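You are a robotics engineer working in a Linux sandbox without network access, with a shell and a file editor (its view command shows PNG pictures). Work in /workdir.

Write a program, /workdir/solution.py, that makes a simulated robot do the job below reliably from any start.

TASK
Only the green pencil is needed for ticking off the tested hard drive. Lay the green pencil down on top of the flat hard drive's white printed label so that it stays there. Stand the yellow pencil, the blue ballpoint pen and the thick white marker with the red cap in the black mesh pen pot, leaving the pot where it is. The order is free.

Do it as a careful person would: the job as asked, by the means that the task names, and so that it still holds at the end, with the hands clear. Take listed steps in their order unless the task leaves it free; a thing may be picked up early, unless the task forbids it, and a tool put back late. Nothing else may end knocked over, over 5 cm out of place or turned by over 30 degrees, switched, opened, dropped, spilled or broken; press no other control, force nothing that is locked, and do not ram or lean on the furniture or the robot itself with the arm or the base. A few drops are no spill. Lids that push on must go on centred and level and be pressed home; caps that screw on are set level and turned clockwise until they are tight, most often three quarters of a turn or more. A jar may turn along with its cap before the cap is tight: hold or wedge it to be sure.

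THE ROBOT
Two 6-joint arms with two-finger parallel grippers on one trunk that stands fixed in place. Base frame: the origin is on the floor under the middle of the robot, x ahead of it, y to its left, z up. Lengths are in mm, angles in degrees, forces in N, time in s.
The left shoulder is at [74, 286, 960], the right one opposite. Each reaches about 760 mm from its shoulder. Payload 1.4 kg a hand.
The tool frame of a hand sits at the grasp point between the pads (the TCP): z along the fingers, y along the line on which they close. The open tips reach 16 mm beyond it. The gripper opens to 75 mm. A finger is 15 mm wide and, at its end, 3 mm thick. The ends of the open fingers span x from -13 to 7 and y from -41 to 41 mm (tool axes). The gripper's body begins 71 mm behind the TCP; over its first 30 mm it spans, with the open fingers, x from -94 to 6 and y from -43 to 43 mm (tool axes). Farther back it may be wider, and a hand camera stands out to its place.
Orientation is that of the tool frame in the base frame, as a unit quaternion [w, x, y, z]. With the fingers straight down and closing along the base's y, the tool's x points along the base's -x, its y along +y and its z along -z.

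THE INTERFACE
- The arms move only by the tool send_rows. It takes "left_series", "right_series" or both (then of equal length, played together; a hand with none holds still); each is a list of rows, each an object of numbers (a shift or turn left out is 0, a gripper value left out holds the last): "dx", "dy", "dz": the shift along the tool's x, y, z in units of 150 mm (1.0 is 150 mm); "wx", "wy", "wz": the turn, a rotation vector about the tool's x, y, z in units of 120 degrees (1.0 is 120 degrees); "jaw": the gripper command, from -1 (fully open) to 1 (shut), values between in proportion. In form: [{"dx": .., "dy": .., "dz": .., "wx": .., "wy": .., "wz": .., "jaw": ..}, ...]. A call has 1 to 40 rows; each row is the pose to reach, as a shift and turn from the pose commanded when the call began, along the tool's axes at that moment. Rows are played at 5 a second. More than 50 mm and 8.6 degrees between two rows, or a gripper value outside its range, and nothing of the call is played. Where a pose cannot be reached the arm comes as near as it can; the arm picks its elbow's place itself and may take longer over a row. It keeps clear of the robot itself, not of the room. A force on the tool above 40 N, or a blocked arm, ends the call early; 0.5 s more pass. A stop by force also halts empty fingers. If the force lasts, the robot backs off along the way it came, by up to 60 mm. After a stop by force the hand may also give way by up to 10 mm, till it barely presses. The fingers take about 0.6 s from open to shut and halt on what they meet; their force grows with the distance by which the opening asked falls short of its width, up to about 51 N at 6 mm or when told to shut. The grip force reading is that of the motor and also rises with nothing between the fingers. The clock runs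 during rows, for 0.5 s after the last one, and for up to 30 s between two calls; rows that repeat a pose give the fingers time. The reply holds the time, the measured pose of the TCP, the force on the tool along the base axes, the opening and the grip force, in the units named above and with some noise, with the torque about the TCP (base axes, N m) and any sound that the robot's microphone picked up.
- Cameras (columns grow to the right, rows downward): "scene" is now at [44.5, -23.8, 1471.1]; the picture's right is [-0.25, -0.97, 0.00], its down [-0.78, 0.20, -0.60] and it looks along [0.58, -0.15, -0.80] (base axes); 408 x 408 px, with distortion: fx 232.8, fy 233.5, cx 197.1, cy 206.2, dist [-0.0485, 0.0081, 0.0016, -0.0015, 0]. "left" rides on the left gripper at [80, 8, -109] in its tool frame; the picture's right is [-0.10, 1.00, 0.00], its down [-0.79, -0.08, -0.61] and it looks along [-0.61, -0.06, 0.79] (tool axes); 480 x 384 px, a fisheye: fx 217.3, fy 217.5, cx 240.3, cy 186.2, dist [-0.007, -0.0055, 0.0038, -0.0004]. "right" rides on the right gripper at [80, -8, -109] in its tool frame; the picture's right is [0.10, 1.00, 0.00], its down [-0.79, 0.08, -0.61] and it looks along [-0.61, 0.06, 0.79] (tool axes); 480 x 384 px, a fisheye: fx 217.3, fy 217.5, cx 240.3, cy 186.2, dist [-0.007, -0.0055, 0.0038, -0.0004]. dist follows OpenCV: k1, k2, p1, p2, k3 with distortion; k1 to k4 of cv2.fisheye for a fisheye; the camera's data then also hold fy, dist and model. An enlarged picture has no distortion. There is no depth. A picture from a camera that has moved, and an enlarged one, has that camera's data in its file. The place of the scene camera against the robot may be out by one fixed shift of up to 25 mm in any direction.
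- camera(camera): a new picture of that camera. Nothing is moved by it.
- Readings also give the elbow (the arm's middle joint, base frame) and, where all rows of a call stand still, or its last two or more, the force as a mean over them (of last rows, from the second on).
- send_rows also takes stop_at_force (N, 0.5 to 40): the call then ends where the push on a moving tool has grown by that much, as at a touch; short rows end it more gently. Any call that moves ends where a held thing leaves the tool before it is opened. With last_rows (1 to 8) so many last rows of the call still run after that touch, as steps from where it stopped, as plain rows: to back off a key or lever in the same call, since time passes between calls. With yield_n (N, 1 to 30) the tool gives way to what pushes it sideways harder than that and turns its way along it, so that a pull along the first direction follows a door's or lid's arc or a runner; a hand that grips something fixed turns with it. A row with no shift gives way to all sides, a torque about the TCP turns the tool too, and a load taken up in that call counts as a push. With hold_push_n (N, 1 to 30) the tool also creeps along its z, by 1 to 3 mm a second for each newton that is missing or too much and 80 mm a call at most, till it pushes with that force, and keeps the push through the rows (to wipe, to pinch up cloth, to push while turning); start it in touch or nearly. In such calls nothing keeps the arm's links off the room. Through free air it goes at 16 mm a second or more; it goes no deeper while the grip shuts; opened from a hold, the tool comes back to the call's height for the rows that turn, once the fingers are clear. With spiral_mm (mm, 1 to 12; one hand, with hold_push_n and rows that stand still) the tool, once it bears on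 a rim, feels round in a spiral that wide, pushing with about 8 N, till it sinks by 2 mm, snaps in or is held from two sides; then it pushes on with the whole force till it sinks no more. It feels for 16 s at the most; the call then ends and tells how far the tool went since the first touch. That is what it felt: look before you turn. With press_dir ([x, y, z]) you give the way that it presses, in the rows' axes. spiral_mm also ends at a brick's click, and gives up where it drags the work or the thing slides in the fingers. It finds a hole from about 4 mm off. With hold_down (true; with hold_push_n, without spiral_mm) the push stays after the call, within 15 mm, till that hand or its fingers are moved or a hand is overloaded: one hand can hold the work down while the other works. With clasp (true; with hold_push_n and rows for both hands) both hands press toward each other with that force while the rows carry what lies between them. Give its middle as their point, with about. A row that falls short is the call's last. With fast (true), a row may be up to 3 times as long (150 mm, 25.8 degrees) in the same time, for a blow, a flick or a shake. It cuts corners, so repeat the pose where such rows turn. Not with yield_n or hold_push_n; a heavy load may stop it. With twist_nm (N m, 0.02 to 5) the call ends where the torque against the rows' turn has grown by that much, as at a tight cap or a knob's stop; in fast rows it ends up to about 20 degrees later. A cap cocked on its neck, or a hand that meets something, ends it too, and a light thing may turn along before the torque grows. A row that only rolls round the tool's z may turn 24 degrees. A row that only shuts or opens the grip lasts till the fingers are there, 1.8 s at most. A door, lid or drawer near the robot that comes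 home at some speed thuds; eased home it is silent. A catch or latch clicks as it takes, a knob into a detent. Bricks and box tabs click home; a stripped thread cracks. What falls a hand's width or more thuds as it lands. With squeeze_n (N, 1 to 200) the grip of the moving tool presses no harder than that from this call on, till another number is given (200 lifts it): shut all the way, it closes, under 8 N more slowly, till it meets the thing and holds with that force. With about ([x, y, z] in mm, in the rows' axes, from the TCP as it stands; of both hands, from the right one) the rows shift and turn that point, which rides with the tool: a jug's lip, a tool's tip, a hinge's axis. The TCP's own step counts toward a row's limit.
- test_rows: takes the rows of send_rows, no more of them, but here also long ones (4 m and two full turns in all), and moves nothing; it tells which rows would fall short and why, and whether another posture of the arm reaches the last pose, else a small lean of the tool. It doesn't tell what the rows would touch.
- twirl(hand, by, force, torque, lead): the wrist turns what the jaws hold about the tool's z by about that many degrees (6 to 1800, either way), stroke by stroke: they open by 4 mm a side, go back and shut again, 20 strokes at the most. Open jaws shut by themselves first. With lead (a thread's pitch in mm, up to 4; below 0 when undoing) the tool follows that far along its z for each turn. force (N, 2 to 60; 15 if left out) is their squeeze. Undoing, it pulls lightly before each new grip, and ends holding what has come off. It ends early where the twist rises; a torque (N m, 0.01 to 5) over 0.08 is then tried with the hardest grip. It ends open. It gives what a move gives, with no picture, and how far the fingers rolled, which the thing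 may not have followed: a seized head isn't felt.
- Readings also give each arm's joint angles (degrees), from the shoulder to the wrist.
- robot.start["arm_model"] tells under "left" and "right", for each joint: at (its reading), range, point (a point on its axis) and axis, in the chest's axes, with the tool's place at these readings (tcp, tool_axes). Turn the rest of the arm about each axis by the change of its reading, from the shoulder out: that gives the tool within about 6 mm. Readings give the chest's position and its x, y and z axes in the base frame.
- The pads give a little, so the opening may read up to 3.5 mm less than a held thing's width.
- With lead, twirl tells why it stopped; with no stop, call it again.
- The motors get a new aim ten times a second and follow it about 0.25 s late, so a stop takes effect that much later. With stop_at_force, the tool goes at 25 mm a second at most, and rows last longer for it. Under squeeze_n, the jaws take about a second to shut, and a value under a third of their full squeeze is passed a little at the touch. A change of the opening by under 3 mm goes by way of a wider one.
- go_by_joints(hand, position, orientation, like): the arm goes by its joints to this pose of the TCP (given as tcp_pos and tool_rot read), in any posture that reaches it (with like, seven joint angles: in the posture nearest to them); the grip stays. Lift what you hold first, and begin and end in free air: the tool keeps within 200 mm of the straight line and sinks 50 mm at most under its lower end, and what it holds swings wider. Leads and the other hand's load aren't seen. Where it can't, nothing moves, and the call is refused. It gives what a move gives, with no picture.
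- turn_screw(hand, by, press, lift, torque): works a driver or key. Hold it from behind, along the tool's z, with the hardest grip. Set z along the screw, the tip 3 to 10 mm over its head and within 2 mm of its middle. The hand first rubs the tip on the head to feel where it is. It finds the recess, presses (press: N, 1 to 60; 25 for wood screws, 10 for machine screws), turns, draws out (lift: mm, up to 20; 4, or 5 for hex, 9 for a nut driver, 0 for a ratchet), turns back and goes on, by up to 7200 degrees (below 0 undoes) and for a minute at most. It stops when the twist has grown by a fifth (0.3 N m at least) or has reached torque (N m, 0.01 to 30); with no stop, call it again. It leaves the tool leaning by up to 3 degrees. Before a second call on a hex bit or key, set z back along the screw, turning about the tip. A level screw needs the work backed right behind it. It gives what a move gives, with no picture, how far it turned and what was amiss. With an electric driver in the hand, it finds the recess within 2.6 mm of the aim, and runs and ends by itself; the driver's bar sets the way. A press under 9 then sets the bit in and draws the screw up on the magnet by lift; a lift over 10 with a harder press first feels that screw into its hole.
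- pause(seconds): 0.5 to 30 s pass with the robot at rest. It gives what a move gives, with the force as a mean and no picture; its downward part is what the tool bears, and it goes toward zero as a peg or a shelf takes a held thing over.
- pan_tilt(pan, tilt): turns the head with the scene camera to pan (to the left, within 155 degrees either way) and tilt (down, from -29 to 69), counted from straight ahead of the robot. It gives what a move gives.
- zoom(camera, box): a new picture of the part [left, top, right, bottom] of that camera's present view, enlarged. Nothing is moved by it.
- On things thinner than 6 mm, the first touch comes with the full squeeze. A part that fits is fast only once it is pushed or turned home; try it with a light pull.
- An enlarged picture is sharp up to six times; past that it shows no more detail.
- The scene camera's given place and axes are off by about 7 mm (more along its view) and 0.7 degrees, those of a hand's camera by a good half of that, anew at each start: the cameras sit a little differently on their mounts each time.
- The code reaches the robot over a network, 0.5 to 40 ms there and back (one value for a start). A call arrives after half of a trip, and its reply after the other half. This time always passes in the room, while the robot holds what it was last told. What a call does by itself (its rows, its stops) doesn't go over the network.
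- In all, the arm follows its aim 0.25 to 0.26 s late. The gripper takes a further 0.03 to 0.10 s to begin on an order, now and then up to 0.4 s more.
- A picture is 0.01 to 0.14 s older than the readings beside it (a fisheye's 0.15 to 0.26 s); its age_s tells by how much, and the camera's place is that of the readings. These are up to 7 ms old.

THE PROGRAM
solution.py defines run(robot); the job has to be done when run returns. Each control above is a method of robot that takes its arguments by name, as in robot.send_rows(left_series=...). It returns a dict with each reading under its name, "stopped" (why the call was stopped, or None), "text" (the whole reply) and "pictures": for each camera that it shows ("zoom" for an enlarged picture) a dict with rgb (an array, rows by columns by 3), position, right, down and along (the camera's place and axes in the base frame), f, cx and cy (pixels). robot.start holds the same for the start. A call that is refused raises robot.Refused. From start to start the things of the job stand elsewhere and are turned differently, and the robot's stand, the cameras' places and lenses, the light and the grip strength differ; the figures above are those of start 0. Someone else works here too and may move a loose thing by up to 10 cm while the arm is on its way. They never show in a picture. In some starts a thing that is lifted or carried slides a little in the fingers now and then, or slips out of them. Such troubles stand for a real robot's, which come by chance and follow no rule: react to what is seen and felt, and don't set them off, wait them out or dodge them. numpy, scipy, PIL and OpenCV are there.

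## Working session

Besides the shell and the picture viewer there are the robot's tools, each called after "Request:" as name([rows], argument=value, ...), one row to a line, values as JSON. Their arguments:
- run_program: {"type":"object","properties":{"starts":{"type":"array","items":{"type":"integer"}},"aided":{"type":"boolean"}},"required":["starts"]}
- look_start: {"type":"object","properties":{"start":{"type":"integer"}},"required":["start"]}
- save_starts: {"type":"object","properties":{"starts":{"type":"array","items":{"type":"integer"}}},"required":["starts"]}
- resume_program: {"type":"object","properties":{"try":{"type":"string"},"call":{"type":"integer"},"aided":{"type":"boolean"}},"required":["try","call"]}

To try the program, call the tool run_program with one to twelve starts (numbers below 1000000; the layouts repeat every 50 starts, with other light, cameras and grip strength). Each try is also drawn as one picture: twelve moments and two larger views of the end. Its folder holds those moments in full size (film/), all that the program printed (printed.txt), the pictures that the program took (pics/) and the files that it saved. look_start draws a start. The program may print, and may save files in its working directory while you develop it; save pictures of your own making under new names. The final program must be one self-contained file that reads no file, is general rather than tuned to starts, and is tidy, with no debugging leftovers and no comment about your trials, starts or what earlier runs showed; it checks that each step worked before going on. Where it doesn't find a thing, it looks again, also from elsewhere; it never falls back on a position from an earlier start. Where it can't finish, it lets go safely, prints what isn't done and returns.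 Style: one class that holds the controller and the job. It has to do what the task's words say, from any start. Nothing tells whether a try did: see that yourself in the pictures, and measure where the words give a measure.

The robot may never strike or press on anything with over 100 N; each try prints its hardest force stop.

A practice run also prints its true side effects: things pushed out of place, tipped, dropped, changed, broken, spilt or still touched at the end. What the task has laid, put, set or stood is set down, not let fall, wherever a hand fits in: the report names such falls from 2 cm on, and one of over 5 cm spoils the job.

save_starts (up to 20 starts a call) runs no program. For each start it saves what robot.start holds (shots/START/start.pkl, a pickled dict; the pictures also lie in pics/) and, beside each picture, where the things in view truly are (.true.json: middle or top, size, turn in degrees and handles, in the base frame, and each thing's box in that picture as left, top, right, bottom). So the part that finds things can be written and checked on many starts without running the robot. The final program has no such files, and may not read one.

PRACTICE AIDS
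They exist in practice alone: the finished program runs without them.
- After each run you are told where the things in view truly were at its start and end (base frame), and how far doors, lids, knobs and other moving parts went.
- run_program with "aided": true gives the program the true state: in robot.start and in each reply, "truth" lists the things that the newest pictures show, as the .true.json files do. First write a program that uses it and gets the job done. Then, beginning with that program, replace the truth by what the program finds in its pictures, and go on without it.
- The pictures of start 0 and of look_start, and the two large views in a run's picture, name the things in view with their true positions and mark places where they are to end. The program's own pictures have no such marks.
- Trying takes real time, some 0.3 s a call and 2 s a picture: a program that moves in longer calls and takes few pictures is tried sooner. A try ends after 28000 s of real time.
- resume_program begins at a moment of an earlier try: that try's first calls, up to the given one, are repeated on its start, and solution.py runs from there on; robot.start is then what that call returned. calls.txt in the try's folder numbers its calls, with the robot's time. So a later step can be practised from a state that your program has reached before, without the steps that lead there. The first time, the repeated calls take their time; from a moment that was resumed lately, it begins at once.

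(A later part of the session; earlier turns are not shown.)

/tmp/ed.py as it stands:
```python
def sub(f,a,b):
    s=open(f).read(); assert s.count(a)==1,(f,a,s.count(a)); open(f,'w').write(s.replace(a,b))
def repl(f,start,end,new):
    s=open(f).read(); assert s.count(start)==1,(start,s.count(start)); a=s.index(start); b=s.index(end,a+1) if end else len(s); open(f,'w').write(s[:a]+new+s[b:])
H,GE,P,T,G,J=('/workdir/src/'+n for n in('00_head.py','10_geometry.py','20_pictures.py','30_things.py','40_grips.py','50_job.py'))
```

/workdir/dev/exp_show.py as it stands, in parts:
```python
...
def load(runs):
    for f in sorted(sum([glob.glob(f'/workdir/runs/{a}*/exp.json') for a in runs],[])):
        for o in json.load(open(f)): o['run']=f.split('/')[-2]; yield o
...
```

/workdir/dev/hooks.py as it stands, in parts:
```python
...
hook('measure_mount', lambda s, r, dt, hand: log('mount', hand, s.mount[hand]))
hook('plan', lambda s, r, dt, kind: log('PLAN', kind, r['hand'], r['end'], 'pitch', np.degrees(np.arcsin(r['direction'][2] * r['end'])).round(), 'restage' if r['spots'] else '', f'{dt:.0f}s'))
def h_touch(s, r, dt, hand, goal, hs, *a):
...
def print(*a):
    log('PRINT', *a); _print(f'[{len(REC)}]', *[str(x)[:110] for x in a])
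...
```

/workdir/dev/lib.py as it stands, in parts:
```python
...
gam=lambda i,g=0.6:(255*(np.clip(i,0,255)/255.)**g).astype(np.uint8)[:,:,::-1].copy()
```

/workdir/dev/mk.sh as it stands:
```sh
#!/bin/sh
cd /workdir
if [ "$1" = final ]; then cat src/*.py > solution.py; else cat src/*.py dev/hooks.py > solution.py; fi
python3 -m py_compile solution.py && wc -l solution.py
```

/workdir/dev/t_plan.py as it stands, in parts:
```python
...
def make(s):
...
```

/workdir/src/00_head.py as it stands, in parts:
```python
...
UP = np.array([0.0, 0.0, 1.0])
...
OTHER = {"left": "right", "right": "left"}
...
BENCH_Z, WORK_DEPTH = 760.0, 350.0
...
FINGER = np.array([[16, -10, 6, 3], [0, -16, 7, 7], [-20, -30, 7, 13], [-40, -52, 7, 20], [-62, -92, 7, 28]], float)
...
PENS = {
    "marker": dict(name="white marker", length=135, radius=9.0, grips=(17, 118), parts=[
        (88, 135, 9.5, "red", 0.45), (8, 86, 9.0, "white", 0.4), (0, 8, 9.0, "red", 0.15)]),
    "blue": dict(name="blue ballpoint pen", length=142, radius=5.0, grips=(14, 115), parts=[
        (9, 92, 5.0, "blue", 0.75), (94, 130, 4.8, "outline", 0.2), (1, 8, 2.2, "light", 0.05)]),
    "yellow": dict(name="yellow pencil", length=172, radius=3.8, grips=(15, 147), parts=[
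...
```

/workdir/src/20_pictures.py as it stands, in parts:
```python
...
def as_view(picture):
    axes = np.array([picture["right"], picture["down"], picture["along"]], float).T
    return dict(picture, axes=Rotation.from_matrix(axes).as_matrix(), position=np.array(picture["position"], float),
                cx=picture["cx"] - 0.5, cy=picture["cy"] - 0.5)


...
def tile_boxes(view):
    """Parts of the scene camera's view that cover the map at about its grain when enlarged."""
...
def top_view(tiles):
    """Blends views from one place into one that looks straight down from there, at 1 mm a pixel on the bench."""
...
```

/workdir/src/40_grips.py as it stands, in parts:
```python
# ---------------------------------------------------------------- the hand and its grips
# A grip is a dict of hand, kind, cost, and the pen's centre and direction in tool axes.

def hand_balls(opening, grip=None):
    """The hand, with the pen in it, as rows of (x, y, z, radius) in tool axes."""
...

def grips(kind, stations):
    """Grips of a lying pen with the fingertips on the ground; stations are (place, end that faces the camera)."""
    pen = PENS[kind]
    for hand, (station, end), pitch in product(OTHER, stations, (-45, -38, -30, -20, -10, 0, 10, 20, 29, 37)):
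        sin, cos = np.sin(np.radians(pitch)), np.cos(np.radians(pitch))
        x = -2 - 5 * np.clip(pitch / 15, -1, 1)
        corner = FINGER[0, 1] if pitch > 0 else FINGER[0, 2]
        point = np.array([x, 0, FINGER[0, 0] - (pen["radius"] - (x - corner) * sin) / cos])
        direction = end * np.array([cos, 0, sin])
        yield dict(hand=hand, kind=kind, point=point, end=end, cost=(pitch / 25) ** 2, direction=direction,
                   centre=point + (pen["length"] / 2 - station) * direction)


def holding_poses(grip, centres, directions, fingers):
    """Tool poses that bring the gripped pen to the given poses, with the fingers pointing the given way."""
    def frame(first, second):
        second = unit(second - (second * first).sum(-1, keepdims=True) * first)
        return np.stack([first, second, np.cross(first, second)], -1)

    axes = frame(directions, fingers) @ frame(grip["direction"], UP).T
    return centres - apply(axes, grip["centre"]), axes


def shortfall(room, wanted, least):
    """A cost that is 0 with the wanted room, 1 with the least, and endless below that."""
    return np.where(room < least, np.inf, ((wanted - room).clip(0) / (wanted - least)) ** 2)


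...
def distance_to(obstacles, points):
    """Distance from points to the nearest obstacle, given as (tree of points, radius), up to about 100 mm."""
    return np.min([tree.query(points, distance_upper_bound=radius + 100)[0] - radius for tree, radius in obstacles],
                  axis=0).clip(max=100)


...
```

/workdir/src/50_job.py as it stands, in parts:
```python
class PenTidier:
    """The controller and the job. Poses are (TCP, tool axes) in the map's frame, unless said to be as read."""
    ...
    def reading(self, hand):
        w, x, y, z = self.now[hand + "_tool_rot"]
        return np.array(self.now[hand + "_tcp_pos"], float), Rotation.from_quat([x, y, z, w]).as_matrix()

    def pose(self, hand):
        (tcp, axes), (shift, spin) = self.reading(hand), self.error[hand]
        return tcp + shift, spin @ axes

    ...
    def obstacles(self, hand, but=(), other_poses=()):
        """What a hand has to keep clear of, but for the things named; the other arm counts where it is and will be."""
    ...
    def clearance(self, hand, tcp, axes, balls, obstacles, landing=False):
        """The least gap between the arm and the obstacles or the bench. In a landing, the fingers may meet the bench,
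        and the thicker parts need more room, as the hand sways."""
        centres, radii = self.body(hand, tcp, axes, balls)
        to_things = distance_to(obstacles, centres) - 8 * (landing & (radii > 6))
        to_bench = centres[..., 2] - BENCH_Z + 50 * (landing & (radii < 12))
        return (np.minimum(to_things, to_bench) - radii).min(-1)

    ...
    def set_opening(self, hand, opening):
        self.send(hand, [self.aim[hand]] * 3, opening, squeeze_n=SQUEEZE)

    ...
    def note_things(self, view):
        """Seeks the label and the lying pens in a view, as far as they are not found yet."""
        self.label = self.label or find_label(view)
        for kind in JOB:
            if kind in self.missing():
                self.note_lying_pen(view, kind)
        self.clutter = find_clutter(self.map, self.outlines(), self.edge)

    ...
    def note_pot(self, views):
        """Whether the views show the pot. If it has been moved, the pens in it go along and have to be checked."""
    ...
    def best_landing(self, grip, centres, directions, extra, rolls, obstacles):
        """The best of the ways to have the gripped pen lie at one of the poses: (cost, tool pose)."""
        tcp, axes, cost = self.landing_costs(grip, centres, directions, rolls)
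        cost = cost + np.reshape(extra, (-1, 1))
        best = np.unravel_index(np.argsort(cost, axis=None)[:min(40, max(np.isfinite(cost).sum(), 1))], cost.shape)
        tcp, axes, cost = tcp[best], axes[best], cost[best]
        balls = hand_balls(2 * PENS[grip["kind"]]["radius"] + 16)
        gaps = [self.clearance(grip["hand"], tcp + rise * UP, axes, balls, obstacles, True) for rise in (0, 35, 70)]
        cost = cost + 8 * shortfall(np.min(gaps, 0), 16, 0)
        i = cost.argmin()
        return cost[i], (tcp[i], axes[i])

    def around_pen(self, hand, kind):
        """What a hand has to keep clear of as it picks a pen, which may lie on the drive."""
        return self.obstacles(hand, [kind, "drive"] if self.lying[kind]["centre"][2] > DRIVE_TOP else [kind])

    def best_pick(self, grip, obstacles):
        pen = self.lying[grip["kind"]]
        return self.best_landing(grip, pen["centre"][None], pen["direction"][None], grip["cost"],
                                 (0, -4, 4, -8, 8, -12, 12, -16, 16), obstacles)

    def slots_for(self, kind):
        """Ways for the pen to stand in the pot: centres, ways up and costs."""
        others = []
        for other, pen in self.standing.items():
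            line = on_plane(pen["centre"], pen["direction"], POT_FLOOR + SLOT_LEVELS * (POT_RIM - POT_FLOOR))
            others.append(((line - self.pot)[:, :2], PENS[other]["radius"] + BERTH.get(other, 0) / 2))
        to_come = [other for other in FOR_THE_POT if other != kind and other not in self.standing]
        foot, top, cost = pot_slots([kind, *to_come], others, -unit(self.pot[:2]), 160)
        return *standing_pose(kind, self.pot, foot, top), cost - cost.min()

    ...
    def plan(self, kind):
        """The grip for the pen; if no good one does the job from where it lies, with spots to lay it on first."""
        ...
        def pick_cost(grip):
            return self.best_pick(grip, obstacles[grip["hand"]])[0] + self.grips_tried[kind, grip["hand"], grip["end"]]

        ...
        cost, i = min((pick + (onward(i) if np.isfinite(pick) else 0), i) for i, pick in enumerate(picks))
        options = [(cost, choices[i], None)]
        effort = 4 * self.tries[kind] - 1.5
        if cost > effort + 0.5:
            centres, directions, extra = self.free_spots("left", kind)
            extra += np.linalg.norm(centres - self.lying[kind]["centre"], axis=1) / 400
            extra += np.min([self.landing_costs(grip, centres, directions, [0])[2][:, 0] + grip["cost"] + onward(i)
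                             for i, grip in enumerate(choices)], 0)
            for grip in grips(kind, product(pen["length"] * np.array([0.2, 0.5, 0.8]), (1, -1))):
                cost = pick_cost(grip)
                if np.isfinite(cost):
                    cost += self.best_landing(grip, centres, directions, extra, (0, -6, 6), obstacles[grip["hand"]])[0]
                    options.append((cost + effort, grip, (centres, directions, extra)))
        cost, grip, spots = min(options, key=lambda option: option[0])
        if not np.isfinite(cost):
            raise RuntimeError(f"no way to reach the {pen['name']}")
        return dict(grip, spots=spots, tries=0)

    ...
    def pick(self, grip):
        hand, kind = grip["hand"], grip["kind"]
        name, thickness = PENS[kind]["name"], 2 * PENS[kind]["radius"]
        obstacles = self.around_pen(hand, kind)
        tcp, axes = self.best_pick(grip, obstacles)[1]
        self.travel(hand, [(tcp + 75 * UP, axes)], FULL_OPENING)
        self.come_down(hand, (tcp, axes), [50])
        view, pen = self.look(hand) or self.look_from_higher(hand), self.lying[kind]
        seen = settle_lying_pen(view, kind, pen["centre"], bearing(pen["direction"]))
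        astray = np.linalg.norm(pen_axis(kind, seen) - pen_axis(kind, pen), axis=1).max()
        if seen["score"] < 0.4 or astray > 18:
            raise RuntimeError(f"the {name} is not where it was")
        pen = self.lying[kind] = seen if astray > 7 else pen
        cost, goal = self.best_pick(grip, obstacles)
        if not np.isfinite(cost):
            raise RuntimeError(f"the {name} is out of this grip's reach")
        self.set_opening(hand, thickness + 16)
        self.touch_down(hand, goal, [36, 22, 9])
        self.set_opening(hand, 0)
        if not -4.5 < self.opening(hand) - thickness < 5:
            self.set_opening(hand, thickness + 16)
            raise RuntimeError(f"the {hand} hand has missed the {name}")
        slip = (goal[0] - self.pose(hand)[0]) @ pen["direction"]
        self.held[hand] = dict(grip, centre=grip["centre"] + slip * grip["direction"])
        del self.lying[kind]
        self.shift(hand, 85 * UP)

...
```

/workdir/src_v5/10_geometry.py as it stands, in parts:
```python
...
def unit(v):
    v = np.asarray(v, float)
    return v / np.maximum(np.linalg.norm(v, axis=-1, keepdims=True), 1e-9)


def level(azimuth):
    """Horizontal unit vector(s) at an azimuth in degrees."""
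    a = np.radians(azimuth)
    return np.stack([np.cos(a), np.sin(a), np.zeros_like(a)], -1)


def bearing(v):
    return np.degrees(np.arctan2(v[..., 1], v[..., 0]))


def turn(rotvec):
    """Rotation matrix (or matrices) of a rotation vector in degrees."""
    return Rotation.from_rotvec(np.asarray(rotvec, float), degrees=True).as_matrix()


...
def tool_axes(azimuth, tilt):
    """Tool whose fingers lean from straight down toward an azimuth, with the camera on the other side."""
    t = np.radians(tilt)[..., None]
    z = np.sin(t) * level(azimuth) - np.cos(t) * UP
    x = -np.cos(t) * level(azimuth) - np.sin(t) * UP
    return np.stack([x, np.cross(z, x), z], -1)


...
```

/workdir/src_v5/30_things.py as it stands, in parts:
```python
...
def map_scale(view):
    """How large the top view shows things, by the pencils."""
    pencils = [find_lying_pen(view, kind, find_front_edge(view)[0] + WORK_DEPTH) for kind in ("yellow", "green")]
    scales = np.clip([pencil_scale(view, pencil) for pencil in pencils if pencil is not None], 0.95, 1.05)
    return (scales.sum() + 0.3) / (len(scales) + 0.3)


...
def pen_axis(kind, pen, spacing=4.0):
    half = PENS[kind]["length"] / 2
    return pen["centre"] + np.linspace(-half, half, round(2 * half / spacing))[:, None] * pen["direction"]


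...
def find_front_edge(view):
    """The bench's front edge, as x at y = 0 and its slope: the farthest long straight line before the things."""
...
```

Request:
look_start(start=34)

```text
t: 0.0
left_tcp_pos: [311.1, 118.6, 956.0]
left_tool_rot: [0.0, 0.002, 1.0, -0.004]
left_force: [-0.6, 0.5, -0.3]
left_wrist_torque: [-0.05, 0.01, 0.01]
left_gripper_width: 74.9
left_grip_force: 0.1
left_joint angles: [31.4, 16.2, 0.0, 91.5, 72.0, 89.6, 31.2]
left_elbow: [139.9, 250.9, 1213.0]
right_tcp_pos: [261.3, -467.6, 1025.2]
right_tool_rot: [-0.001, 0.002, 1.0, -0.005]
right_force: [0.4, -0.5, 0.8]
right_wrist_torque: [0.0, -0.05, 0.01]
right_gripper_width: 74.9
right_grip_force: 0.1
right_joint angles: [-34.0, 6.0, 0.0, 88.0, 85.8, 90.6, -33.9]
right_elbow: [98.9, -327.0, 1223.0]
chest position: [-0.1, -0.1, 960.0]
chest axes: [[1.0, -0.0002, 0.0], [0.0002, 1.0, 0.0], [0.0, 0.0, 1.0]]
head pan, tilt: [2.6, 43.4]
pictures: runs/031_start34/pics/000_scene.png, runs/031_start34/pics/000_right.png, runs/031_start34/pics/000_left.png
```

```bash
cd /workdir && cat dev/lib.py; cat dev/maps_of.py; cat dev/t_clutter.py; sed -n '/^def find_front_edge/,$p' src/30_things.py; python - <<'EOF'
import json,glob
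print(json.load(open('/workdir/runs/030_start34/pics/006_zoom.json')))
print(json.load(open('/workdir/runs/030_start34/pics/005_scene.json')))
EOF
head -30 runs/030_start34/calls.txt | cut -c1-150
```

```text
import glob,pickle,sys,time,os
for f in sorted(glob.glob('/workdir/src/*.py')): exec(compile(open(f).read(),f,'exec'))
np.set_printoptions(precision=1,suppress=True,linewidth=200)
STARTS=[1,2,5,8,14,15,19,24,27,28]
def rd(r,h):
    w,x,y,z=r[h+'_tool_rot']; return np.array(r[h+'_tcp_pos']),Rotation.from_quat([x,y,z,w]).as_matrix()
def truths(k):
    T={}
    for r in k.values():
        for t in r.get('truth',[]):
            if 'centre' in t: T[(t['name'],tuple(t['centre']))]=t
    T=list(T.values()); o={}
    pc=sorted([t for t in T if t['name']=='pencil'],key=lambda t:t['centre'][1]); o['green'],o['yellow']=pc[0],pc[-1]
    for t in T:
        if t['name']=='pen' and t['centre'][2]<800:o['blue']=t
        if t['name']=='pen' and t['tilt']==83:o['red']=t
        if t['name']=='pen' and t['tilt']==91:o['black']=t
        if t['name']=='marker pen':o['marker']=t
        if t['name']=='pen pot':o['pot']=t
        if t['name']=='hard drive':o['drive']=t
    return o
gam=lambda i,g=0.6:(255*(np.clip(i,0,255)/255.)**g).astype(np.uint8)[:,:,::-1].copy()
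# rebuild the maps (top views) of every survey of a run from its record -> /tmp/maps/RUN_k.pkl
exec(open('dev/lib.py').read())
import os,re
os.makedirs('/workdir/dev/maps',exist_ok=True)
for run in sys.argv[1:]:
    start,REC=pickle.load(open(f'runs/{run}/rec.pkl','rb'))
    lift=float(re.search(r'survey lift (\S+)',open(f'runs/{run}/log.txt').read()).group(1))
    out=[]
    for i,(n,kw,r) in enumerate(REC):
        if n=='pan_tilt':
            tiles=[]; k=i+2
            while k<len(REC) and REC[k][0]=='zoom' and REC[k][1]['camera']=='scene' and len(tiles)<len(tile_boxes(as_view(REC[i+1][2]['pictures']['scene']))):
                v=as_view(REC[k][2]['pictures']['zoom']); v['position']=v['position']+lift*UP; tiles.append(v); k+=1
            m=top_view(tiles); m['rgb']=m['rgb'].clip(0,255).astype(np.uint8); out.append((k,m,REC[i+1][2].get('truth')))
    pickle.dump(out,open(f'dev/maps/{run}.pkl','wb')); print(run,[o[0] for o in out])
exec(open('dev/lib.py').read())
S=pickle.load(open('dev/survey.pkl','rb')); ims=[]
for s in STARTS:
    d=S[s]; tv=d['tv']; e=find_front_edge(tv); A=np.arange(0,360,20.)
    known=[np.concatenate([pen_axis(k,p)+sg*PENS[k]['radius']*np.cross(UP,p['direction']) for sg in(-1,1)]) for k,p in d['F'].items()]
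    known.append(np.concatenate([d['pot']+42*level(A)+z*UP for z in(0,146)]))
    L=d['label']; known.append(np.array([L['centre']+a*56*level(L['heading'])+b*36*level(L['heading']+90)-z*UP for a in(-1,1) for b in(-1,1) for z in(0,9)]))
    t0=time.time(); C=find_clutter(tv,known,e); print(s,np.round(e,3).tolist(),len(C),round(time.time()-t0,2))
    im=gam(tv['rgb'])
    for p in C[np.argsort(C[:,2])]:
        h=(p[2]-760)/136; cv2.circle(im,(int(p[1]+600),int(p[0]-270)),2,(255*(1-h),0,255*h),-1)
    cv2.line(im,(0,int(e[0]-600*e[1]-270)),(1200,int(e[0]+600*e[1]-270)),(0,255,0))
    ims.append(cv2.resize(im[::-1,::-1],None,fx=.55,fy=.55,interpolation=cv2.INTER_AREA))
cv2.imwrite('view/dbg.png',np.vstack([np.hstack(ims[i:i+2]) for i in range(0,8,2)]))
def find_front_edge(view):
    """The bench's front edge, as x at y = 0 and its slope: the farthest long straight line before the things."""
    rise = np.abs(np.gradient(blur(sample(log_grey(view), project(view, map_points(BENCH_Z))), 1.0), axis=0))
    x, slope = np.meshgrid(np.arange(300, 500.0), np.linspace(-0.06, 0.06, 41), indexing="ij")
    y = np.arange(-420, 421, 10.0)
    rows = x[..., None] + slope[..., None] * y - MAP_CORNER[0]
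    strength = np.percentile(sample(rise, np.stack([y - MAP_CORNER[1] + 0 * rows, rows], -1)), 25, axis=-1)
    i = np.nonzero(strength.max(1) > 0.6 * strength.max())[0].max()
    return x[i, 0], slope[0, strength[i].argmax()]


def find_clutter(view, known, edge):
    """Points on the outside of whatever may stand where the top view shows neither bare bench nor a known thing."""
    def disc(size):
        return cv2.getStructuringElement(cv2.MORPH_ELLIPSE, (size, size))

    grey = blur(log_grey(view), 1.2)
    sharp = np.hypot(*np.gradient(grey))
    points = map_points(BENCH_Z)
    bench = points[..., 0] > edge[0] + edge[1] * points[..., 1] + 6
    shown = cv2.erode((view["rgb"].max(-1) > 0).astype(np.uint8), disc(9)) > 0
    busy = (sharp > 5.5 * np.median(sharp[bench & shown])) | (colours(view)["vivid"] > 0.5) | ~shown
    spared = np.zeros(grey.shape, np.uint8)
    for outline in known:
        cv2.fillConvexPoly(spared, cv2.convexHull(project(view, outline).astype(np.int32)), 1)
    mask = (busy & bench & (cv2.dilate(spared, disc(19)) == 0)).astype(np.uint8)
    _, labels, stats, _ = cv2.connectedComponentsWithStats(mask)
    mask &= (stats[:, cv2.CC_STAT_AREA] > 220)[labels]
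    mask = ndimage.binary_fill_holes(cv2.morphologyEx(mask, cv2.MORPH_CLOSE, disc(15)))
    mask = cv2.morphologyEx(mask.astype(np.uint8), cv2.MORPH_OPEN, disc(11))
    grid = np.stack([map_points(BENCH_Z + height, 8) for height in range(0, 140, 8)], 2)
    pixels = project(view, grid).clip(0, np.subtract(mask.shape[::-1], 1))
    solid = np.logical_and.accumulate(sample(mask, pixels) > 0, axis=2)
    return grid[solid & ~ndimage.binary_erosion(solid, border_value=1)]
{'position': [49.5, -0.2, 1473.4], 'right': [-0.0015, -1.0, 0.0], 'down': [-0.7879, 0.0012, -0.6159], 'along': [0.6159, -0.0009, -0.7879], 'f': 997.6, 'cx': 818.4, 'cy': 229.3, 'age_s': 0.116}
{'position': [49.5, -0.2, 1473.4], 'right': [-0.0015, -1.0, 0.0], 'down': [-0.7878, 0.0012, -0.6159], 'along': [0.6159, -0.0009, -0.7878], 'f': 213.8, 'cx': 197.1, 'cy': 206.2, 'fy': 214.3, 'dist': [-0.0485, 0.0081, 0.0016, -0.0015, 0], 'model': 'radial', 'age_s': 0.123}
1 4.5 s send_rows
2 9.3 s send_rows
3 10.4 s pan_tilt
4 10.4 s camera
5 10.5 s zoom
6 10.5 s zoom
7 10.5 s zoom
8 10.6 s zoom
9 10.6 s zoom
10 10.6 s zoom
11 10.6 s zoom
12 10.7 s zoom
13 10.7 s zoom
14 10.7 s zoom
15 10.7 s zoom
16 10.8 s zoom
17 18.7 s zoom
18 24.1 s send_rows
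19 24.1 s camera
20 25.8 s zoom
21 30.9 s send_rows
22 30.9 s camera
23 32.2 s zoom
24 35.0 s send_rows
25 35.0 s camera
26 36.7 s zoom
27 41.7 s send_rows
28 46.2 s send_rows
29 55.4 s send_rows
30 56.1 s go_by_joints
```

```bash
cd /workdir && cat > dev/t_map.py <<'EOF'
# offline: rebuild the first survey of a run from its pics/ and draw clutter
exec(open('dev/lib.py').read())
import json
def pic(f):
    d=json.load(open(f+'.json')); d['rgb']=cv2.imread(f+'.png')[:,:,::-1].copy(); return as_view(d)
def survey_of(run):
    fs=sorted(f[:-5] for f in glob.glob(f'runs/{run}/pics/*.json') if 'true' not in f)
    i=[k for k,f in enumerate(fs) if f.endswith('scene') and not f.endswith('000_scene')][0]
    scene=pic(fs[i]); tiles=[pic(f) for f in fs[i+1:i+1+len(tile_boxes(scene))]]
    class R: start=pickle.load(open('shots/0/start.pkl','rb'))
    j=PenTidier(R()); j.now=dict(R.start)
    for h,sg in(('left',1),('right',-1)):
        x,y,z,w=Rotation.from_matrix(tool_axes(np.array(15*sg),np.array(100))).as_quat(); j.now[h+'_tcp_pos']=[470,450*sg,1170]; j.now[h+'_tool_rot']=[w,x,y,z]; j.aim[h]=j.reading(h)
    j.scene_lift=(scene['position'][2]-BENCH_Z)*(1/map_scale(top_view(tiles))-1)
    for v in [scene,*tiles]: v['position']=v['position']+j.scene_lift*UP
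    j.scene=scene; j.map=top_view(tiles); j.edge=find_front_edge(j.map); j.pot_seen=j.note_pot([j.map]); j.note_things(j.map)
    return j
def drawn(j):
    im=gam(j.map['rgb']); C=j.clutter; e=j.edge
    for p in C[np.argsort(C[:,2])]:
        h=(p[2]-760)/136; cv2.circle(im,(int(p[1]+600),int(p[0]-280)),2,(255*(1-h),0,255*h),-1)
    cv2.line(im,(0,int(e[0]-600*e[1]-280)),(1200,int(e[0]+600*e[1]-280)),(0,255,0))
    return im[::-1,::-1]
if __name__=='__main__':
    j=survey_of(sys.argv[1]); print(j.edge,j.pot,j.label,{k:(p['centre'],bearing(p['direction'])) for k,p in j.lying.items()})
    cv2.imwrite('/tmp/p.png',drawn(j))
EOF
python dev/t_map.py 030_start34
```

```text
(np.float64(421.0), np.float64(0.018000000000000002)) [544.7  94.8 760. ] {'centre': array([ 633.3, -152.2,  769.5]), 'heading': np.float64(97.8576), 'score': np.float32(0.7480641)} {'blue': (array([573.3, -24.5, 765. ]), np.float64(128.432)), 'marker': (array([548.4, 293.8, 769. ]), np.float64(103.38368)), 'yellow': (array([443.4,  -9.3, 763.8]), np.float64(78.00832)), 'green': (array([ 445.4, -291.3,  763.8]), np.float64(-78.43020799999998))}
```

View /tmp/p.png

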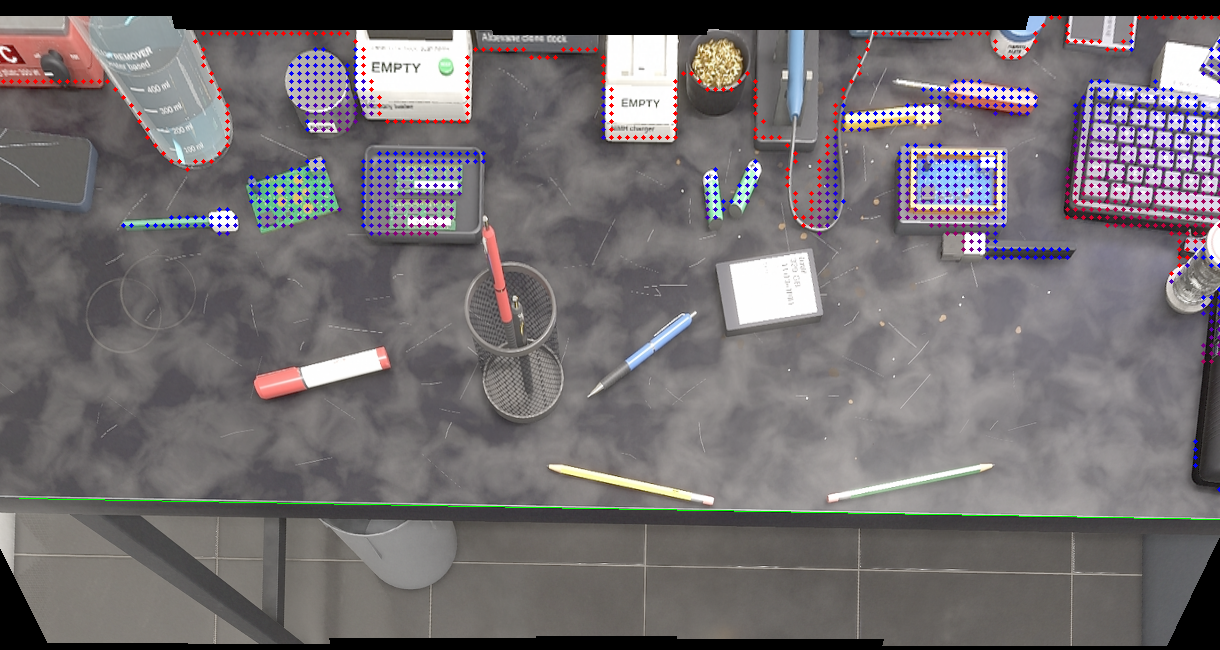

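```bash
cd /workdir && cp -r src src_v6 && python - <<'EOF'
exec(open('/tmp/ed.py').read())
sub(G, '''# A grip is a dict of hand, kind, cost, and the pen's centre and direction in tool axes.''',
 '''# A grip is a dict of hand, kind, cost, the opening to come with, and the pen's centre and direction in tool axes.''')
repl(G, 'def grips(kind, stations):', 'def holding_poses', '''def grips(kind, stations, skews=(0,)):
    """Grips of a lying pen with the fingertips on the ground; stations are (place, end that faces the camera). With a
    skew, the fingers come down turned by that much, and the pen swings into line as they shut."""
    pen, pitches = PENS[kind], (-45, -38, -30, -20, -10, 0, 10, 20, 29, 37)
    for skew, hand, (station, end), pitch in product(skews, OTHER, stations, pitches):
        sin, cos = np.sin(np.radians(pitch)), np.cos(np.radians(pitch))
        x = -2 - 5 * np.clip(pitch / 15, -1, 1)
        corner = FINGER[0, 1] if pitch > 0 else FINGER[0, 2]
        point = np.array([x, 0, FINGER[0, 0] - (pen["radius"] - (x - corner) * sin) / cos])
        direction = end * np.array([cos, 0, sin])
        yield dict(hand=hand, kind=kind, point=point, end=end, skew=skew, cost=(pitch / 25) ** 2 + abs(skew) / 4,
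                   opening=2 * pen["radius"] + 16 + abs(skew) / 2.5, direction=direction,
                   centre=point + (pen["length"] / 2 - station) * direction)


def swung(pen, grip, angle):
    """A lying pen's pose once it has swung about the place where it is gripped."""
    arm, direction = (grip["centre"] - grip["point"]) @ grip["direction"], turn(angle * UP) @ pen["direction"]
    return dict(centre=pen["centre"] + arm * (direction - pen["direction"]), direction=direction)


''')
sub(J, '''        balls = hand_balls(2 * PENS[grip["kind"]]["radius"] + 16)
        gaps = [self.clearance(grip["hand"], tcp + rise''', '''        balls = hand_balls(grip["opening"])
        gaps = [self.clearance(grip["hand"], tcp + rise''')
repl(J, '    def best_pick(self, grip, obstacles):', '    def slots_for', '''    def best_pick(self, grip, obstacles):
        kind, cost = grip["kind"], grip["cost"]
        pen = swung(self.lying[kind], grip, grip["skew"])
        if grip["skew"]:
            swept = [pen_axis(kind, swung(self.lying[kind], grip, k * grip["skew"])) for k in (0.3, 0.65, 1)]
            cost += 4 * shortfall(distance_to(obstacles, np.array(swept)).min() - PENS[kind]["radius"], 20, 3)
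        return self.best_landing(grip, pen["centre"][None], pen["direction"][None], cost,
                                 (0, -4, 4, -8, 8, -12, 12, -16, 16), obstacles)

''')
sub(J, '''            for grip in grips(kind, product(pen["length"] * np.array([0.2, 0.5, 0.8]), (1, -1))):
                cost = pick_cost(grip)
                if np.isfinite(cost):
''', '''            stations = list(product(pen["length"] * np.array([0.2, 0.5, 0.8]), (1, -1)))
            for grip in grips(kind, stations, (0, -15, 15, -30, 30, -42, 42)):
                to_beat = min(option[0] for option in options) - effort - extra.min()
                if grip["cost"] < to_beat and (cost := pick_cost(grip)) < to_beat:
''')
sub(J, '''        self.set_opening(hand, thickness + 16)
        self.touch_down''', '''        self.set_opening(hand, grip["opening"])
        self.touch_down''')
sub(J, '''            self.set_opening(hand, thickness + 16)
            raise''', '''            self.set_opening(hand, grip["opening"])
            raise''')
sub(J, '''        slip = (goal[0] - self.pose(hand)[0]) @ pen["direction"]
''', '''        slip = (goal[0] - self.pose(hand)[0]) @ goal[1] @ grip["direction"]
''')
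sub(J, '''        pen = self.lying[kind] = seen if astray > 7 else pen
''', '''        self.lying[kind] = seen if astray > 7 else pen
''')
EOF
cat > dev/t_34.py <<'EOF'
exec(open('dev/t_map.py').read().split("if __name__")[0])
j=survey_of('030_start34')
for h in OTHER: j.error[h]=(np.array([-33,-10,0.]),np.eye(3))
for k,c in(('red',(550,95,835)),('black',(602,117,835))):
    c=np.array(c)+[-31,-10,0.]; j.standing[k]=dict(centre=c,direction=-unit(UP+0.12*unit((c-j.pot)*[1,1,0])))
t0=time.time(); j.tries['blue']=1; g=j.plan('blue'); print({k:v for k,v in g.items() if k!='spots'},g['spots'] is not None,time.time()-t0)
c,(p,R)=j.best_pick(g,j.around_pen(g['hand'],'blue')); print(c,p,R)
EOF
python dev/t_34.py
```

```text
{'hand': 'left', 'kind': 'blue', 'point': array([ 3.,  0., 12.]), 'end': 1, 'skew': 15, 'cost': 6.0604, 'opening': 32.0, 'direction': array([ 0.8,  0. , -0.6]), 'centre': array([ 3.,  0., 12.]), 'tries': 0} True 7.317845106124878
8.919485736732225 [567.9 -23.4 776.1] [[-0.6  0.6  0.6]
 [ 0.6  0.8 -0.2]
 [-0.6  0.2 -0.8]]
```

```bash
cd /workdir && nproc && cat > dev/t_cover.py <<'EOF'
exec(open('dev/t_plan.py').read().split("if __name__")[0])
seed=int(sys.argv[1]); rng=np.random.default_rng(seed)
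for it in range(int(sys.argv[2])):
    j=make(int(rng.integers(0,30))); kind=['blue','marker','yellow','green'][it%4]
    dx=rng.choice([0,50]) if j.edge[0]<400 else 0
    j.pot=j.pot+[dx,0,0]; j.label['centre']=j.label['centre']+[dx,0,0]; j.edge=(j.edge[0]+dx,0.)
    for p in [*j.lying.values(),*j.standing.values()]: p['centre']=p['centre']+[dx,0,0]
    while True:
        p=dict(centre=np.array([rng.uniform(560,690),rng.uniform(-250,300),760+PENS[kind]['radius']]),direction=level(np.array(rng.uniform(0,360))))
        if distance_to(j.obstacles('left',[kind]),pen_axis(kind,p)).min()>18: break
    j.lying[kind]=p; j.tries[kind]=1; t0=time.time()
    try:
        g=j.plan(kind); txt=f"{g['hand']} skew {g['skew']} {'restage' if g['spots'] else ''} p{j.best_pick(g,j.around_pen(g['hand'],kind))[0]:.1f}"
    except RuntimeError: txt='FAIL'
    print(kind,p['centre'][:2].round(),round(float(bearing(p['direction']))),'pot',j.pot[:2],txt,round(time.time()-t0),flush=True)
EOF
export OMP_NUM_THREADS=1 OPENBLAS_NUM_THREADS=1; for s in 1 2 3 4; do timeout 550 python dev/t_cover.py $s 40 > /tmp/cov$s.txt 2>&1 & done; wait; cat /tmp/cov?.txt | wc -l; cat /tmp/cov?.txt | grep -v "skew 0" | sort
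```

```text
2
160
blue [ 662. -243.] 107 pot [594. 181.] right skew 15 restage p8.4 10
blue [650. 174.] 69 pot [597. 259.] left skew -15 restage p7.1 9
blue [673.  58.] -87 pot [647. 259.] left skew 30 restage p13.0 9
green [ 660. -134.] -61 pot [557.  95.] right skew 15 restage p9.2 3
green [ 689. -120.] 96 pot [608.  45.] right skew -42 restage p19.1 4
green [625. 131.] 122 pot [642. 224.] left skew 15 restage p7.2 4
green [670. -62.] -91 pot [580.  78.] right skew -15 restage p12.1 4
green [683. 213.] -92 pot [630.  36.] left skew 30 restage p13.7 4
green [684.  85.] 93 pot [608.  45.] left skew 15 restage p12.3 5
green [685. -29.] 106 pot [597. 104.] FAIL 4
green [686. 183.] -76 pot [593.  23.] left skew 15 restage p10.7 3
green [690. -81.] -95 pot [540. 136.] right skew -15 restage p12.7 4
marker [654. 110.] 155 pot [525. 192.] left skew 30 restage p10.2 13
marker [675.  62.] -58 pot [642. 224.] left skew 15 restage p6.5 8
yellow [ 641. -109.] 98 pot [621.  38.] right skew -15 restage p12.2 10
yellow [675. -40.] -94 pot [630.  78.] right skew -30 restage p15.3 11
yellow [678. -34.] 126 pot [620. 132.] left skew 15 restage p10.9 9
yellow [682.  70.] 96 pot [606. 118.] FAIL 11
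yellow [684. 188.] -118 pot [581.  80.] left skew -30 restage p13.8 11
```

```bash
cd /workdir && sed -i "s/'restage' if r\['spots'\] else '', f'{dt:.0f}s'))/'restage' if r['spots'] else '', 'skew', r['skew'], f'{dt:.0f}s'))/" dev/hooks.py && dev/mk.sh && grep -c "'skew'" solution.py
```

```text
1629 solution.py
1
```

Request:
run_program(starts=[34,33,38,39])

```text
start 34: the program ran to its end; ended at 768 s after 513 calls; force stops 0; side effects: none; picture: runs/032_start34/film.png
truly, at the start (base frame, mm): pencil middle [480.0, -293.0, 764.0], turned -77.0 degrees; hard drive middle [673.0, -145.0, 764.0], turned -80.0 degrees; pencil middle [473.0, -7.0, 764.0], turned 79.0 degrees; pot of pens top [576.0, 105.0, 764.0], turned 82.0 degrees; pen middle [607.0, -15.0, 765.0], turned 129.0 degrees; marker pen middle [579.0, 310.0, 769.0], turned 106.0 degrees; pen middle [550.0, 95.0, 835.0], turned 18.0 degrees; pen pot middle [576.0, 105.0, 809.0], turned 82.0 degrees; pen middle [602.0, 117.0, 835.0], turned -158.0 degrees; laptop fan wheel middle [549.0, -655.0, 785.0], turned to 0.0 degrees (shut 0.0, open 360.0)
truly, at the end (base frame, mm): pencil middle [674.0, -149.0, 772.0], turned 4.0 degrees; hard drive middle [672.0, -145.0, 764.0], turned -80.0 degrees; pencil middle [581.0, 136.0, 849.0], turned -93.0 degrees; pot of pens top [576.0, 104.0, 764.0], turned 82.0 degrees; pen middle [558.0, 120.0, 832.0], turned 138.0 degrees; marker pen middle [580.0, 85.0, 831.0], turned 95.0 degrees; battery lock slider middle [509.0, -631.0, 791.0], slid to 0.0 (shut 0.0, open 3.0); laptop fan wheel middle [549.0, -655.0, 785.0], turned to 0.0 degrees (shut 0.0, open 360.0)
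truly, parts that move: laptop fan wheel turns from 0 (shut) to 360 (open) degrees: 0 at the start, 0 to 0 on the way, 0 at the end; battery lock slider slides from 0 (shut) to 3 (open) mm: 0 at the start, 0 to 0 on the way, 0 at the end; memory test key slides from 0 (shut) to 2 (open) mm: -0 at the start, -0 to -0 on the way, -0 at the end; brass wool slides from 0 (shut) to 11 (open) mm: -0 at the start, -0 to -0 on the way, -0 at the end; first contact spring slides from 0 (shut) to 2 (open) mm: -0 at the start, -0 to -0 on the way, -0 at the end; second contact spring slides from 0 (shut) to 2 (open) mm: -0 at the start, -0 to -0 on the way, -0 at the end; first control key slides from 0 (shut) to 3 (open) mm: -0 at the start, -0 to -0 on the way, -0 at the end
[28] Trying again: the blue ballpoint pen is out of this grip's reach
[110] Trying again: the left hand has lost the blue ballpoint pen
[513] Done.

start 33: the program ran to its end; ended at 520 s after 370 calls; force stops 0; side effects: none; picture: runs/032_start33/film.png
truly, at the start (base frame, mm): pencil middle [495.0, -69.0, 764.0], turned 47.0 degrees; hard drive middle [608.0, -233.0, 764.0], turned -107.0 degrees; pencil middle [512.0, 181.0, 764.0], turned -158.0 degrees; pot of pens top [687.0, 132.0, 764.0], turned 106.0 degrees; pen middle [663.0, 24.0, 765.0], turned 169.0 degrees; marker pen middle [528.0, 381.0, 769.0], turned -9.0 degrees; pen middle [667.0, 112.0, 835.0], turned 42.0 degrees; pen pot middle [687.0, 132.0, 809.0], turned 106.0 degrees; pen middle [706.0, 153.0, 835.0], turned -134.0 degrees
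truly, at the end (base frame, mm): pencil middle [606.0, -237.0, 772.0], turned 50.0 degrees; hard drive middle [608.0, -233.0, 764.0], turned -107.0 degrees; pencil middle [718.0, 132.0, 850.0], turned -180.0 degrees; pot of pens top [687.0, 132.0, 764.0], turned 106.0 degrees; pen middle [706.0, 117.0, 832.0], turned 140.0 degrees; marker pen middle [673.0, 143.0, 831.0], turned -110.0 degrees; battery lock slider middle [509.0, -581.0, 791.0], slid to 0.0 (shut 0.0, open 3.0); laptop fan wheel middle [549.0, -605.0, 785.0], turned to 0.0 degrees (shut 0.0, open 360.0)
truly, parts that move: laptop fan wheel turns from 0 (shut) to 360 (open) degrees: 0 at the start, 0 to 0 on the way, 0 at the end; battery lock slider slides from 0 (shut) to 3 (open) mm: 0 at the start, 0 to 0 on the way, 0 at the end; memory test key slides from 0 (shut) to 2 (open) mm: -0 at the start, -0 to -0 on the way, -0 at the end; brass wool slides from 0 (shut) to 11 (open) mm: -0 at the start, -0 to -0 on the way, -0 at the end; drive dock switch turns from -12 (shut) to 12 (open) degrees: -12 at the start, -12 to -12 on the way, -12 at the end; clone key slides from 0 (shut) to 2 (open) mm: -0 at the start, -0 to -0 on the way, -0 at the end; first contact spring slides from 0 (shut) to 2 (open) mm: -0 at the start, -0 to -0 on the way, -0 at the end; second contact spring slides from 0 (shut) to 2 (open) mm: -0 at the start, -0 to -0 on the way, -0 at the end
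[370] Done.

start 38: the program ran to its end; ended at 607 s after 400 calls; force stops 0; side effects: none; picture: runs/032_start38/film.png
truly, at the start (base frame, mm): pencil middle [515.0, -206.0, 764.0], turned 106.0 degrees; hard drive middle [615.0, -201.0, 764.0], turned 74.0 degrees; pencil middle [453.0, 66.0, 764.0], turned 89.0 degrees; pot of pens top [597.0, 161.0, 764.0], turned -11.0 degrees; pen middle [645.0, 71.0, 765.0], turned -173.0 degrees; marker pen middle [447.0, 373.0, 769.0], turned 71.0 degrees; pen middle [588.0, 188.0, 835.0], turned -75.0 degrees; pen middle [608.0, 134.0, 835.0], turned 109.0 degrees; laptop fan wheel middle [499.0, -604.0, 785.0], turned to 0.0 degrees (shut 0.0, open 360.0); pen pot middle [597.0, 161.0, 809.0], turned -11.0 degrees; memory module middle [494.0, -740.0, 782.0], turned -96.0 degrees; solder reel middle [638.0, -518.0, 793.0], turned -90.0 degrees; memory module middle [504.0, -741.0, 786.0], turned -96.0 degrees; drive caddy middle [617.0, -644.0, 785.0], turned -96.0 degrees; laptop lid middle [534.0, -734.0, 764.0], turned to -0.0 degrees (shut 0.0, open 130.0); laptop middle [533.0, -734.0, 780.0], turned -96.0 degrees
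truly, at the end (base frame, mm): pencil middle [585.0, -146.0, 772.0], turned -100.0 degrees; hard drive middle [586.0, -152.0, 764.0], turned 73.0 degrees; pencil middle [628.0, 157.0, 849.0], turned 174.0 degrees; pot of pens top [597.0, 161.0, 764.0], turned -11.0 degrees; pen middle [615.0, 179.0, 833.0], turned -142.0 degrees; marker pen middle [583.0, 151.0, 831.0], turned 19.0 degrees; battery lock slider middle [459.0, -581.0, 791.0], slid to 0.0 (shut 0.0, open 3.0); laptop fan wheel middle [499.0, -604.0, 785.0], turned to 0.0 degrees (shut 0.0, open 360.0); caddy screw middle [592.0, -582.0, 790.0], turned to 0.0 degrees (shut 0.0, open 720.0); solder reel middle [638.0, -518.0, 793.0], turned -90.0 degrees; drive caddy middle [617.0, -644.0, 785.0], turned -96.0 degrees; dust brush middle [674.0, -341.0, 765.0], turned 90.0 degrees; space key middle [711.0, -533.0, 776.0], slid to -0.0 (shut 0.0, open 3.0); pen middle [589.0, 188.0, 835.0], turned -75.0 degrees; caddy screw middle [579.0, -699.0, 790.0], turned to 0.0 degrees (shut 0.0, open 720.0)
truly, parts that move: laptop fan wheel turns from 0 (shut) to 360 (open) degrees: 0 at the start, 0 to 0 on the way, 0 at the end; laptop lid turns from 0 (shut) to 130 (open) degrees: -0 at the start, -0 to -0 on the way, -0 at the end; space key slides from 0 (shut) to 3 (open) mm: -0 at the start, -0 to -0 on the way, -0 at the end; first control key slides from 0 (shut) to 3 (open) mm: -0 at the start, -0 to -0 on the way, -0 at the end; alt key slides from 0 (shut) to 3 (open) mm: -0 at the start, -0 to -0 on the way, -0 at the end; menu key slides from 0 (shut) to 3 (open) mm: -0 at the start, -0 to -0 on the way, -0 at the end; battery lock slider slides from 0 (shut) to 3 (open) mm: 0 at the start, 0 to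 0 on the way, 0 at the end; caddy screw turns from 0 (shut) to 720 (open) degrees: 0 at the start, 0 to 0 on the way, 0 at the end
[224] Trying again: the left hand has lost the yellow pencil
[351] Trying again: the label is not where it was
[400] Done.

start 39: the program ran to its end; ended at 598 s after 393 calls; force stops 0; side effects: none; picture: runs/032_start39/film.png
truly, at the start (base frame, mm): pencil middle [477.0, -146.0, 764.0], turned 85.0 degrees; hard drive middle [563.0, -278.0, 764.0], turned 113.0 degrees; pencil middle [489.0, 111.0, 764.0], turned -22.0 degrees; pot of pens top [635.0, 92.0, 764.0], turned 82.0 degrees; pen middle [589.0, -80.0, 765.0], turned 166.0 degrees; marker pen middle [424.0, 291.0, 769.0], turned 81.0 degrees; laptop fan wheel middle [499.0, -654.0, 785.0], turned to 0.0 degrees (shut 0.0, open 360.0); pen middle [609.0, 82.0, 835.0], turned 18.0 degrees; pen pot middle [635.0, 92.0, 809.0], turned 82.0 degrees; pen middle [661.0, 104.0, 835.0], turned -158.0 degrees; memory module middle [493.0, -790.0, 782.0], turned -96.0 degrees; memory module middle [503.0, -791.0, 786.0], turned -96.0 degrees; solder reel middle [638.0, -568.0, 793.0], turned -90.0 degrees; drive caddy middle [616.0, -694.0, 785.0], turned -96.0 degrees; laptop lid middle [534.0, -784.0, 764.0], turned to -0.0 degrees (shut 0.0, open 130.0); laptop middle [533.0, -784.0, 780.0], turned -96.0 degrees
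truly, at the end (base frame, mm): pencil middle [561.0, -275.0, 772.0], turned -69.0 degrees; hard drive middle [563.0, -278.0, 764.0], turned 113.0 degrees; pencil middle [660.0, 72.0, 849.0], turned 129.0 degrees; pot of pens top [635.0, 92.0, 764.0], turned 82.0 degrees; pen middle [632.0, 69.0, 832.0], turned 89.0 degrees; marker pen middle [629.0, 110.0, 831.0], turned -66.0 degrees; battery lock slider middle [459.0, -631.0, 791.0], slid to 0.0 (shut 0.0, open 3.0)
truly, parts that move: laptop fan wheel turns from 0 (shut) to 360 (open) degrees: 0 at the start, 0 to 0 on the way, 0 at the end; laptop lid turns from 0 (shut) to 130 (open) degrees: -0 at the start, -0 to -0 on the way, -0 at the end; battery lock slider slides from 0 (shut) to 3 (open) mm: 0 at the start, 0 to 0 on the way, 0 at the end; memory test key slides from 0 (shut) to 2 (open) mm: -0 at the start, -0 to -0 on the way, -0 at the end; brass wool slides from 0 (shut) to 11 (open) mm: -0 at the start, -0 to -0 on the way, -0 at the end; first control key slides from 0 (shut) to 3 (open) mm: -0 at the start, -0 to -0 on the way, -0 at the end; menu key slides from 0 (shut) to 3 (open) mm: -0 at the start, -0 to -0 on the way, -0 at the end; alt key slides from 0 (shut) to 3 (open) mm: -0 at the start, -0 to -0 on the way, -0 at the end
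[393] Done.
```

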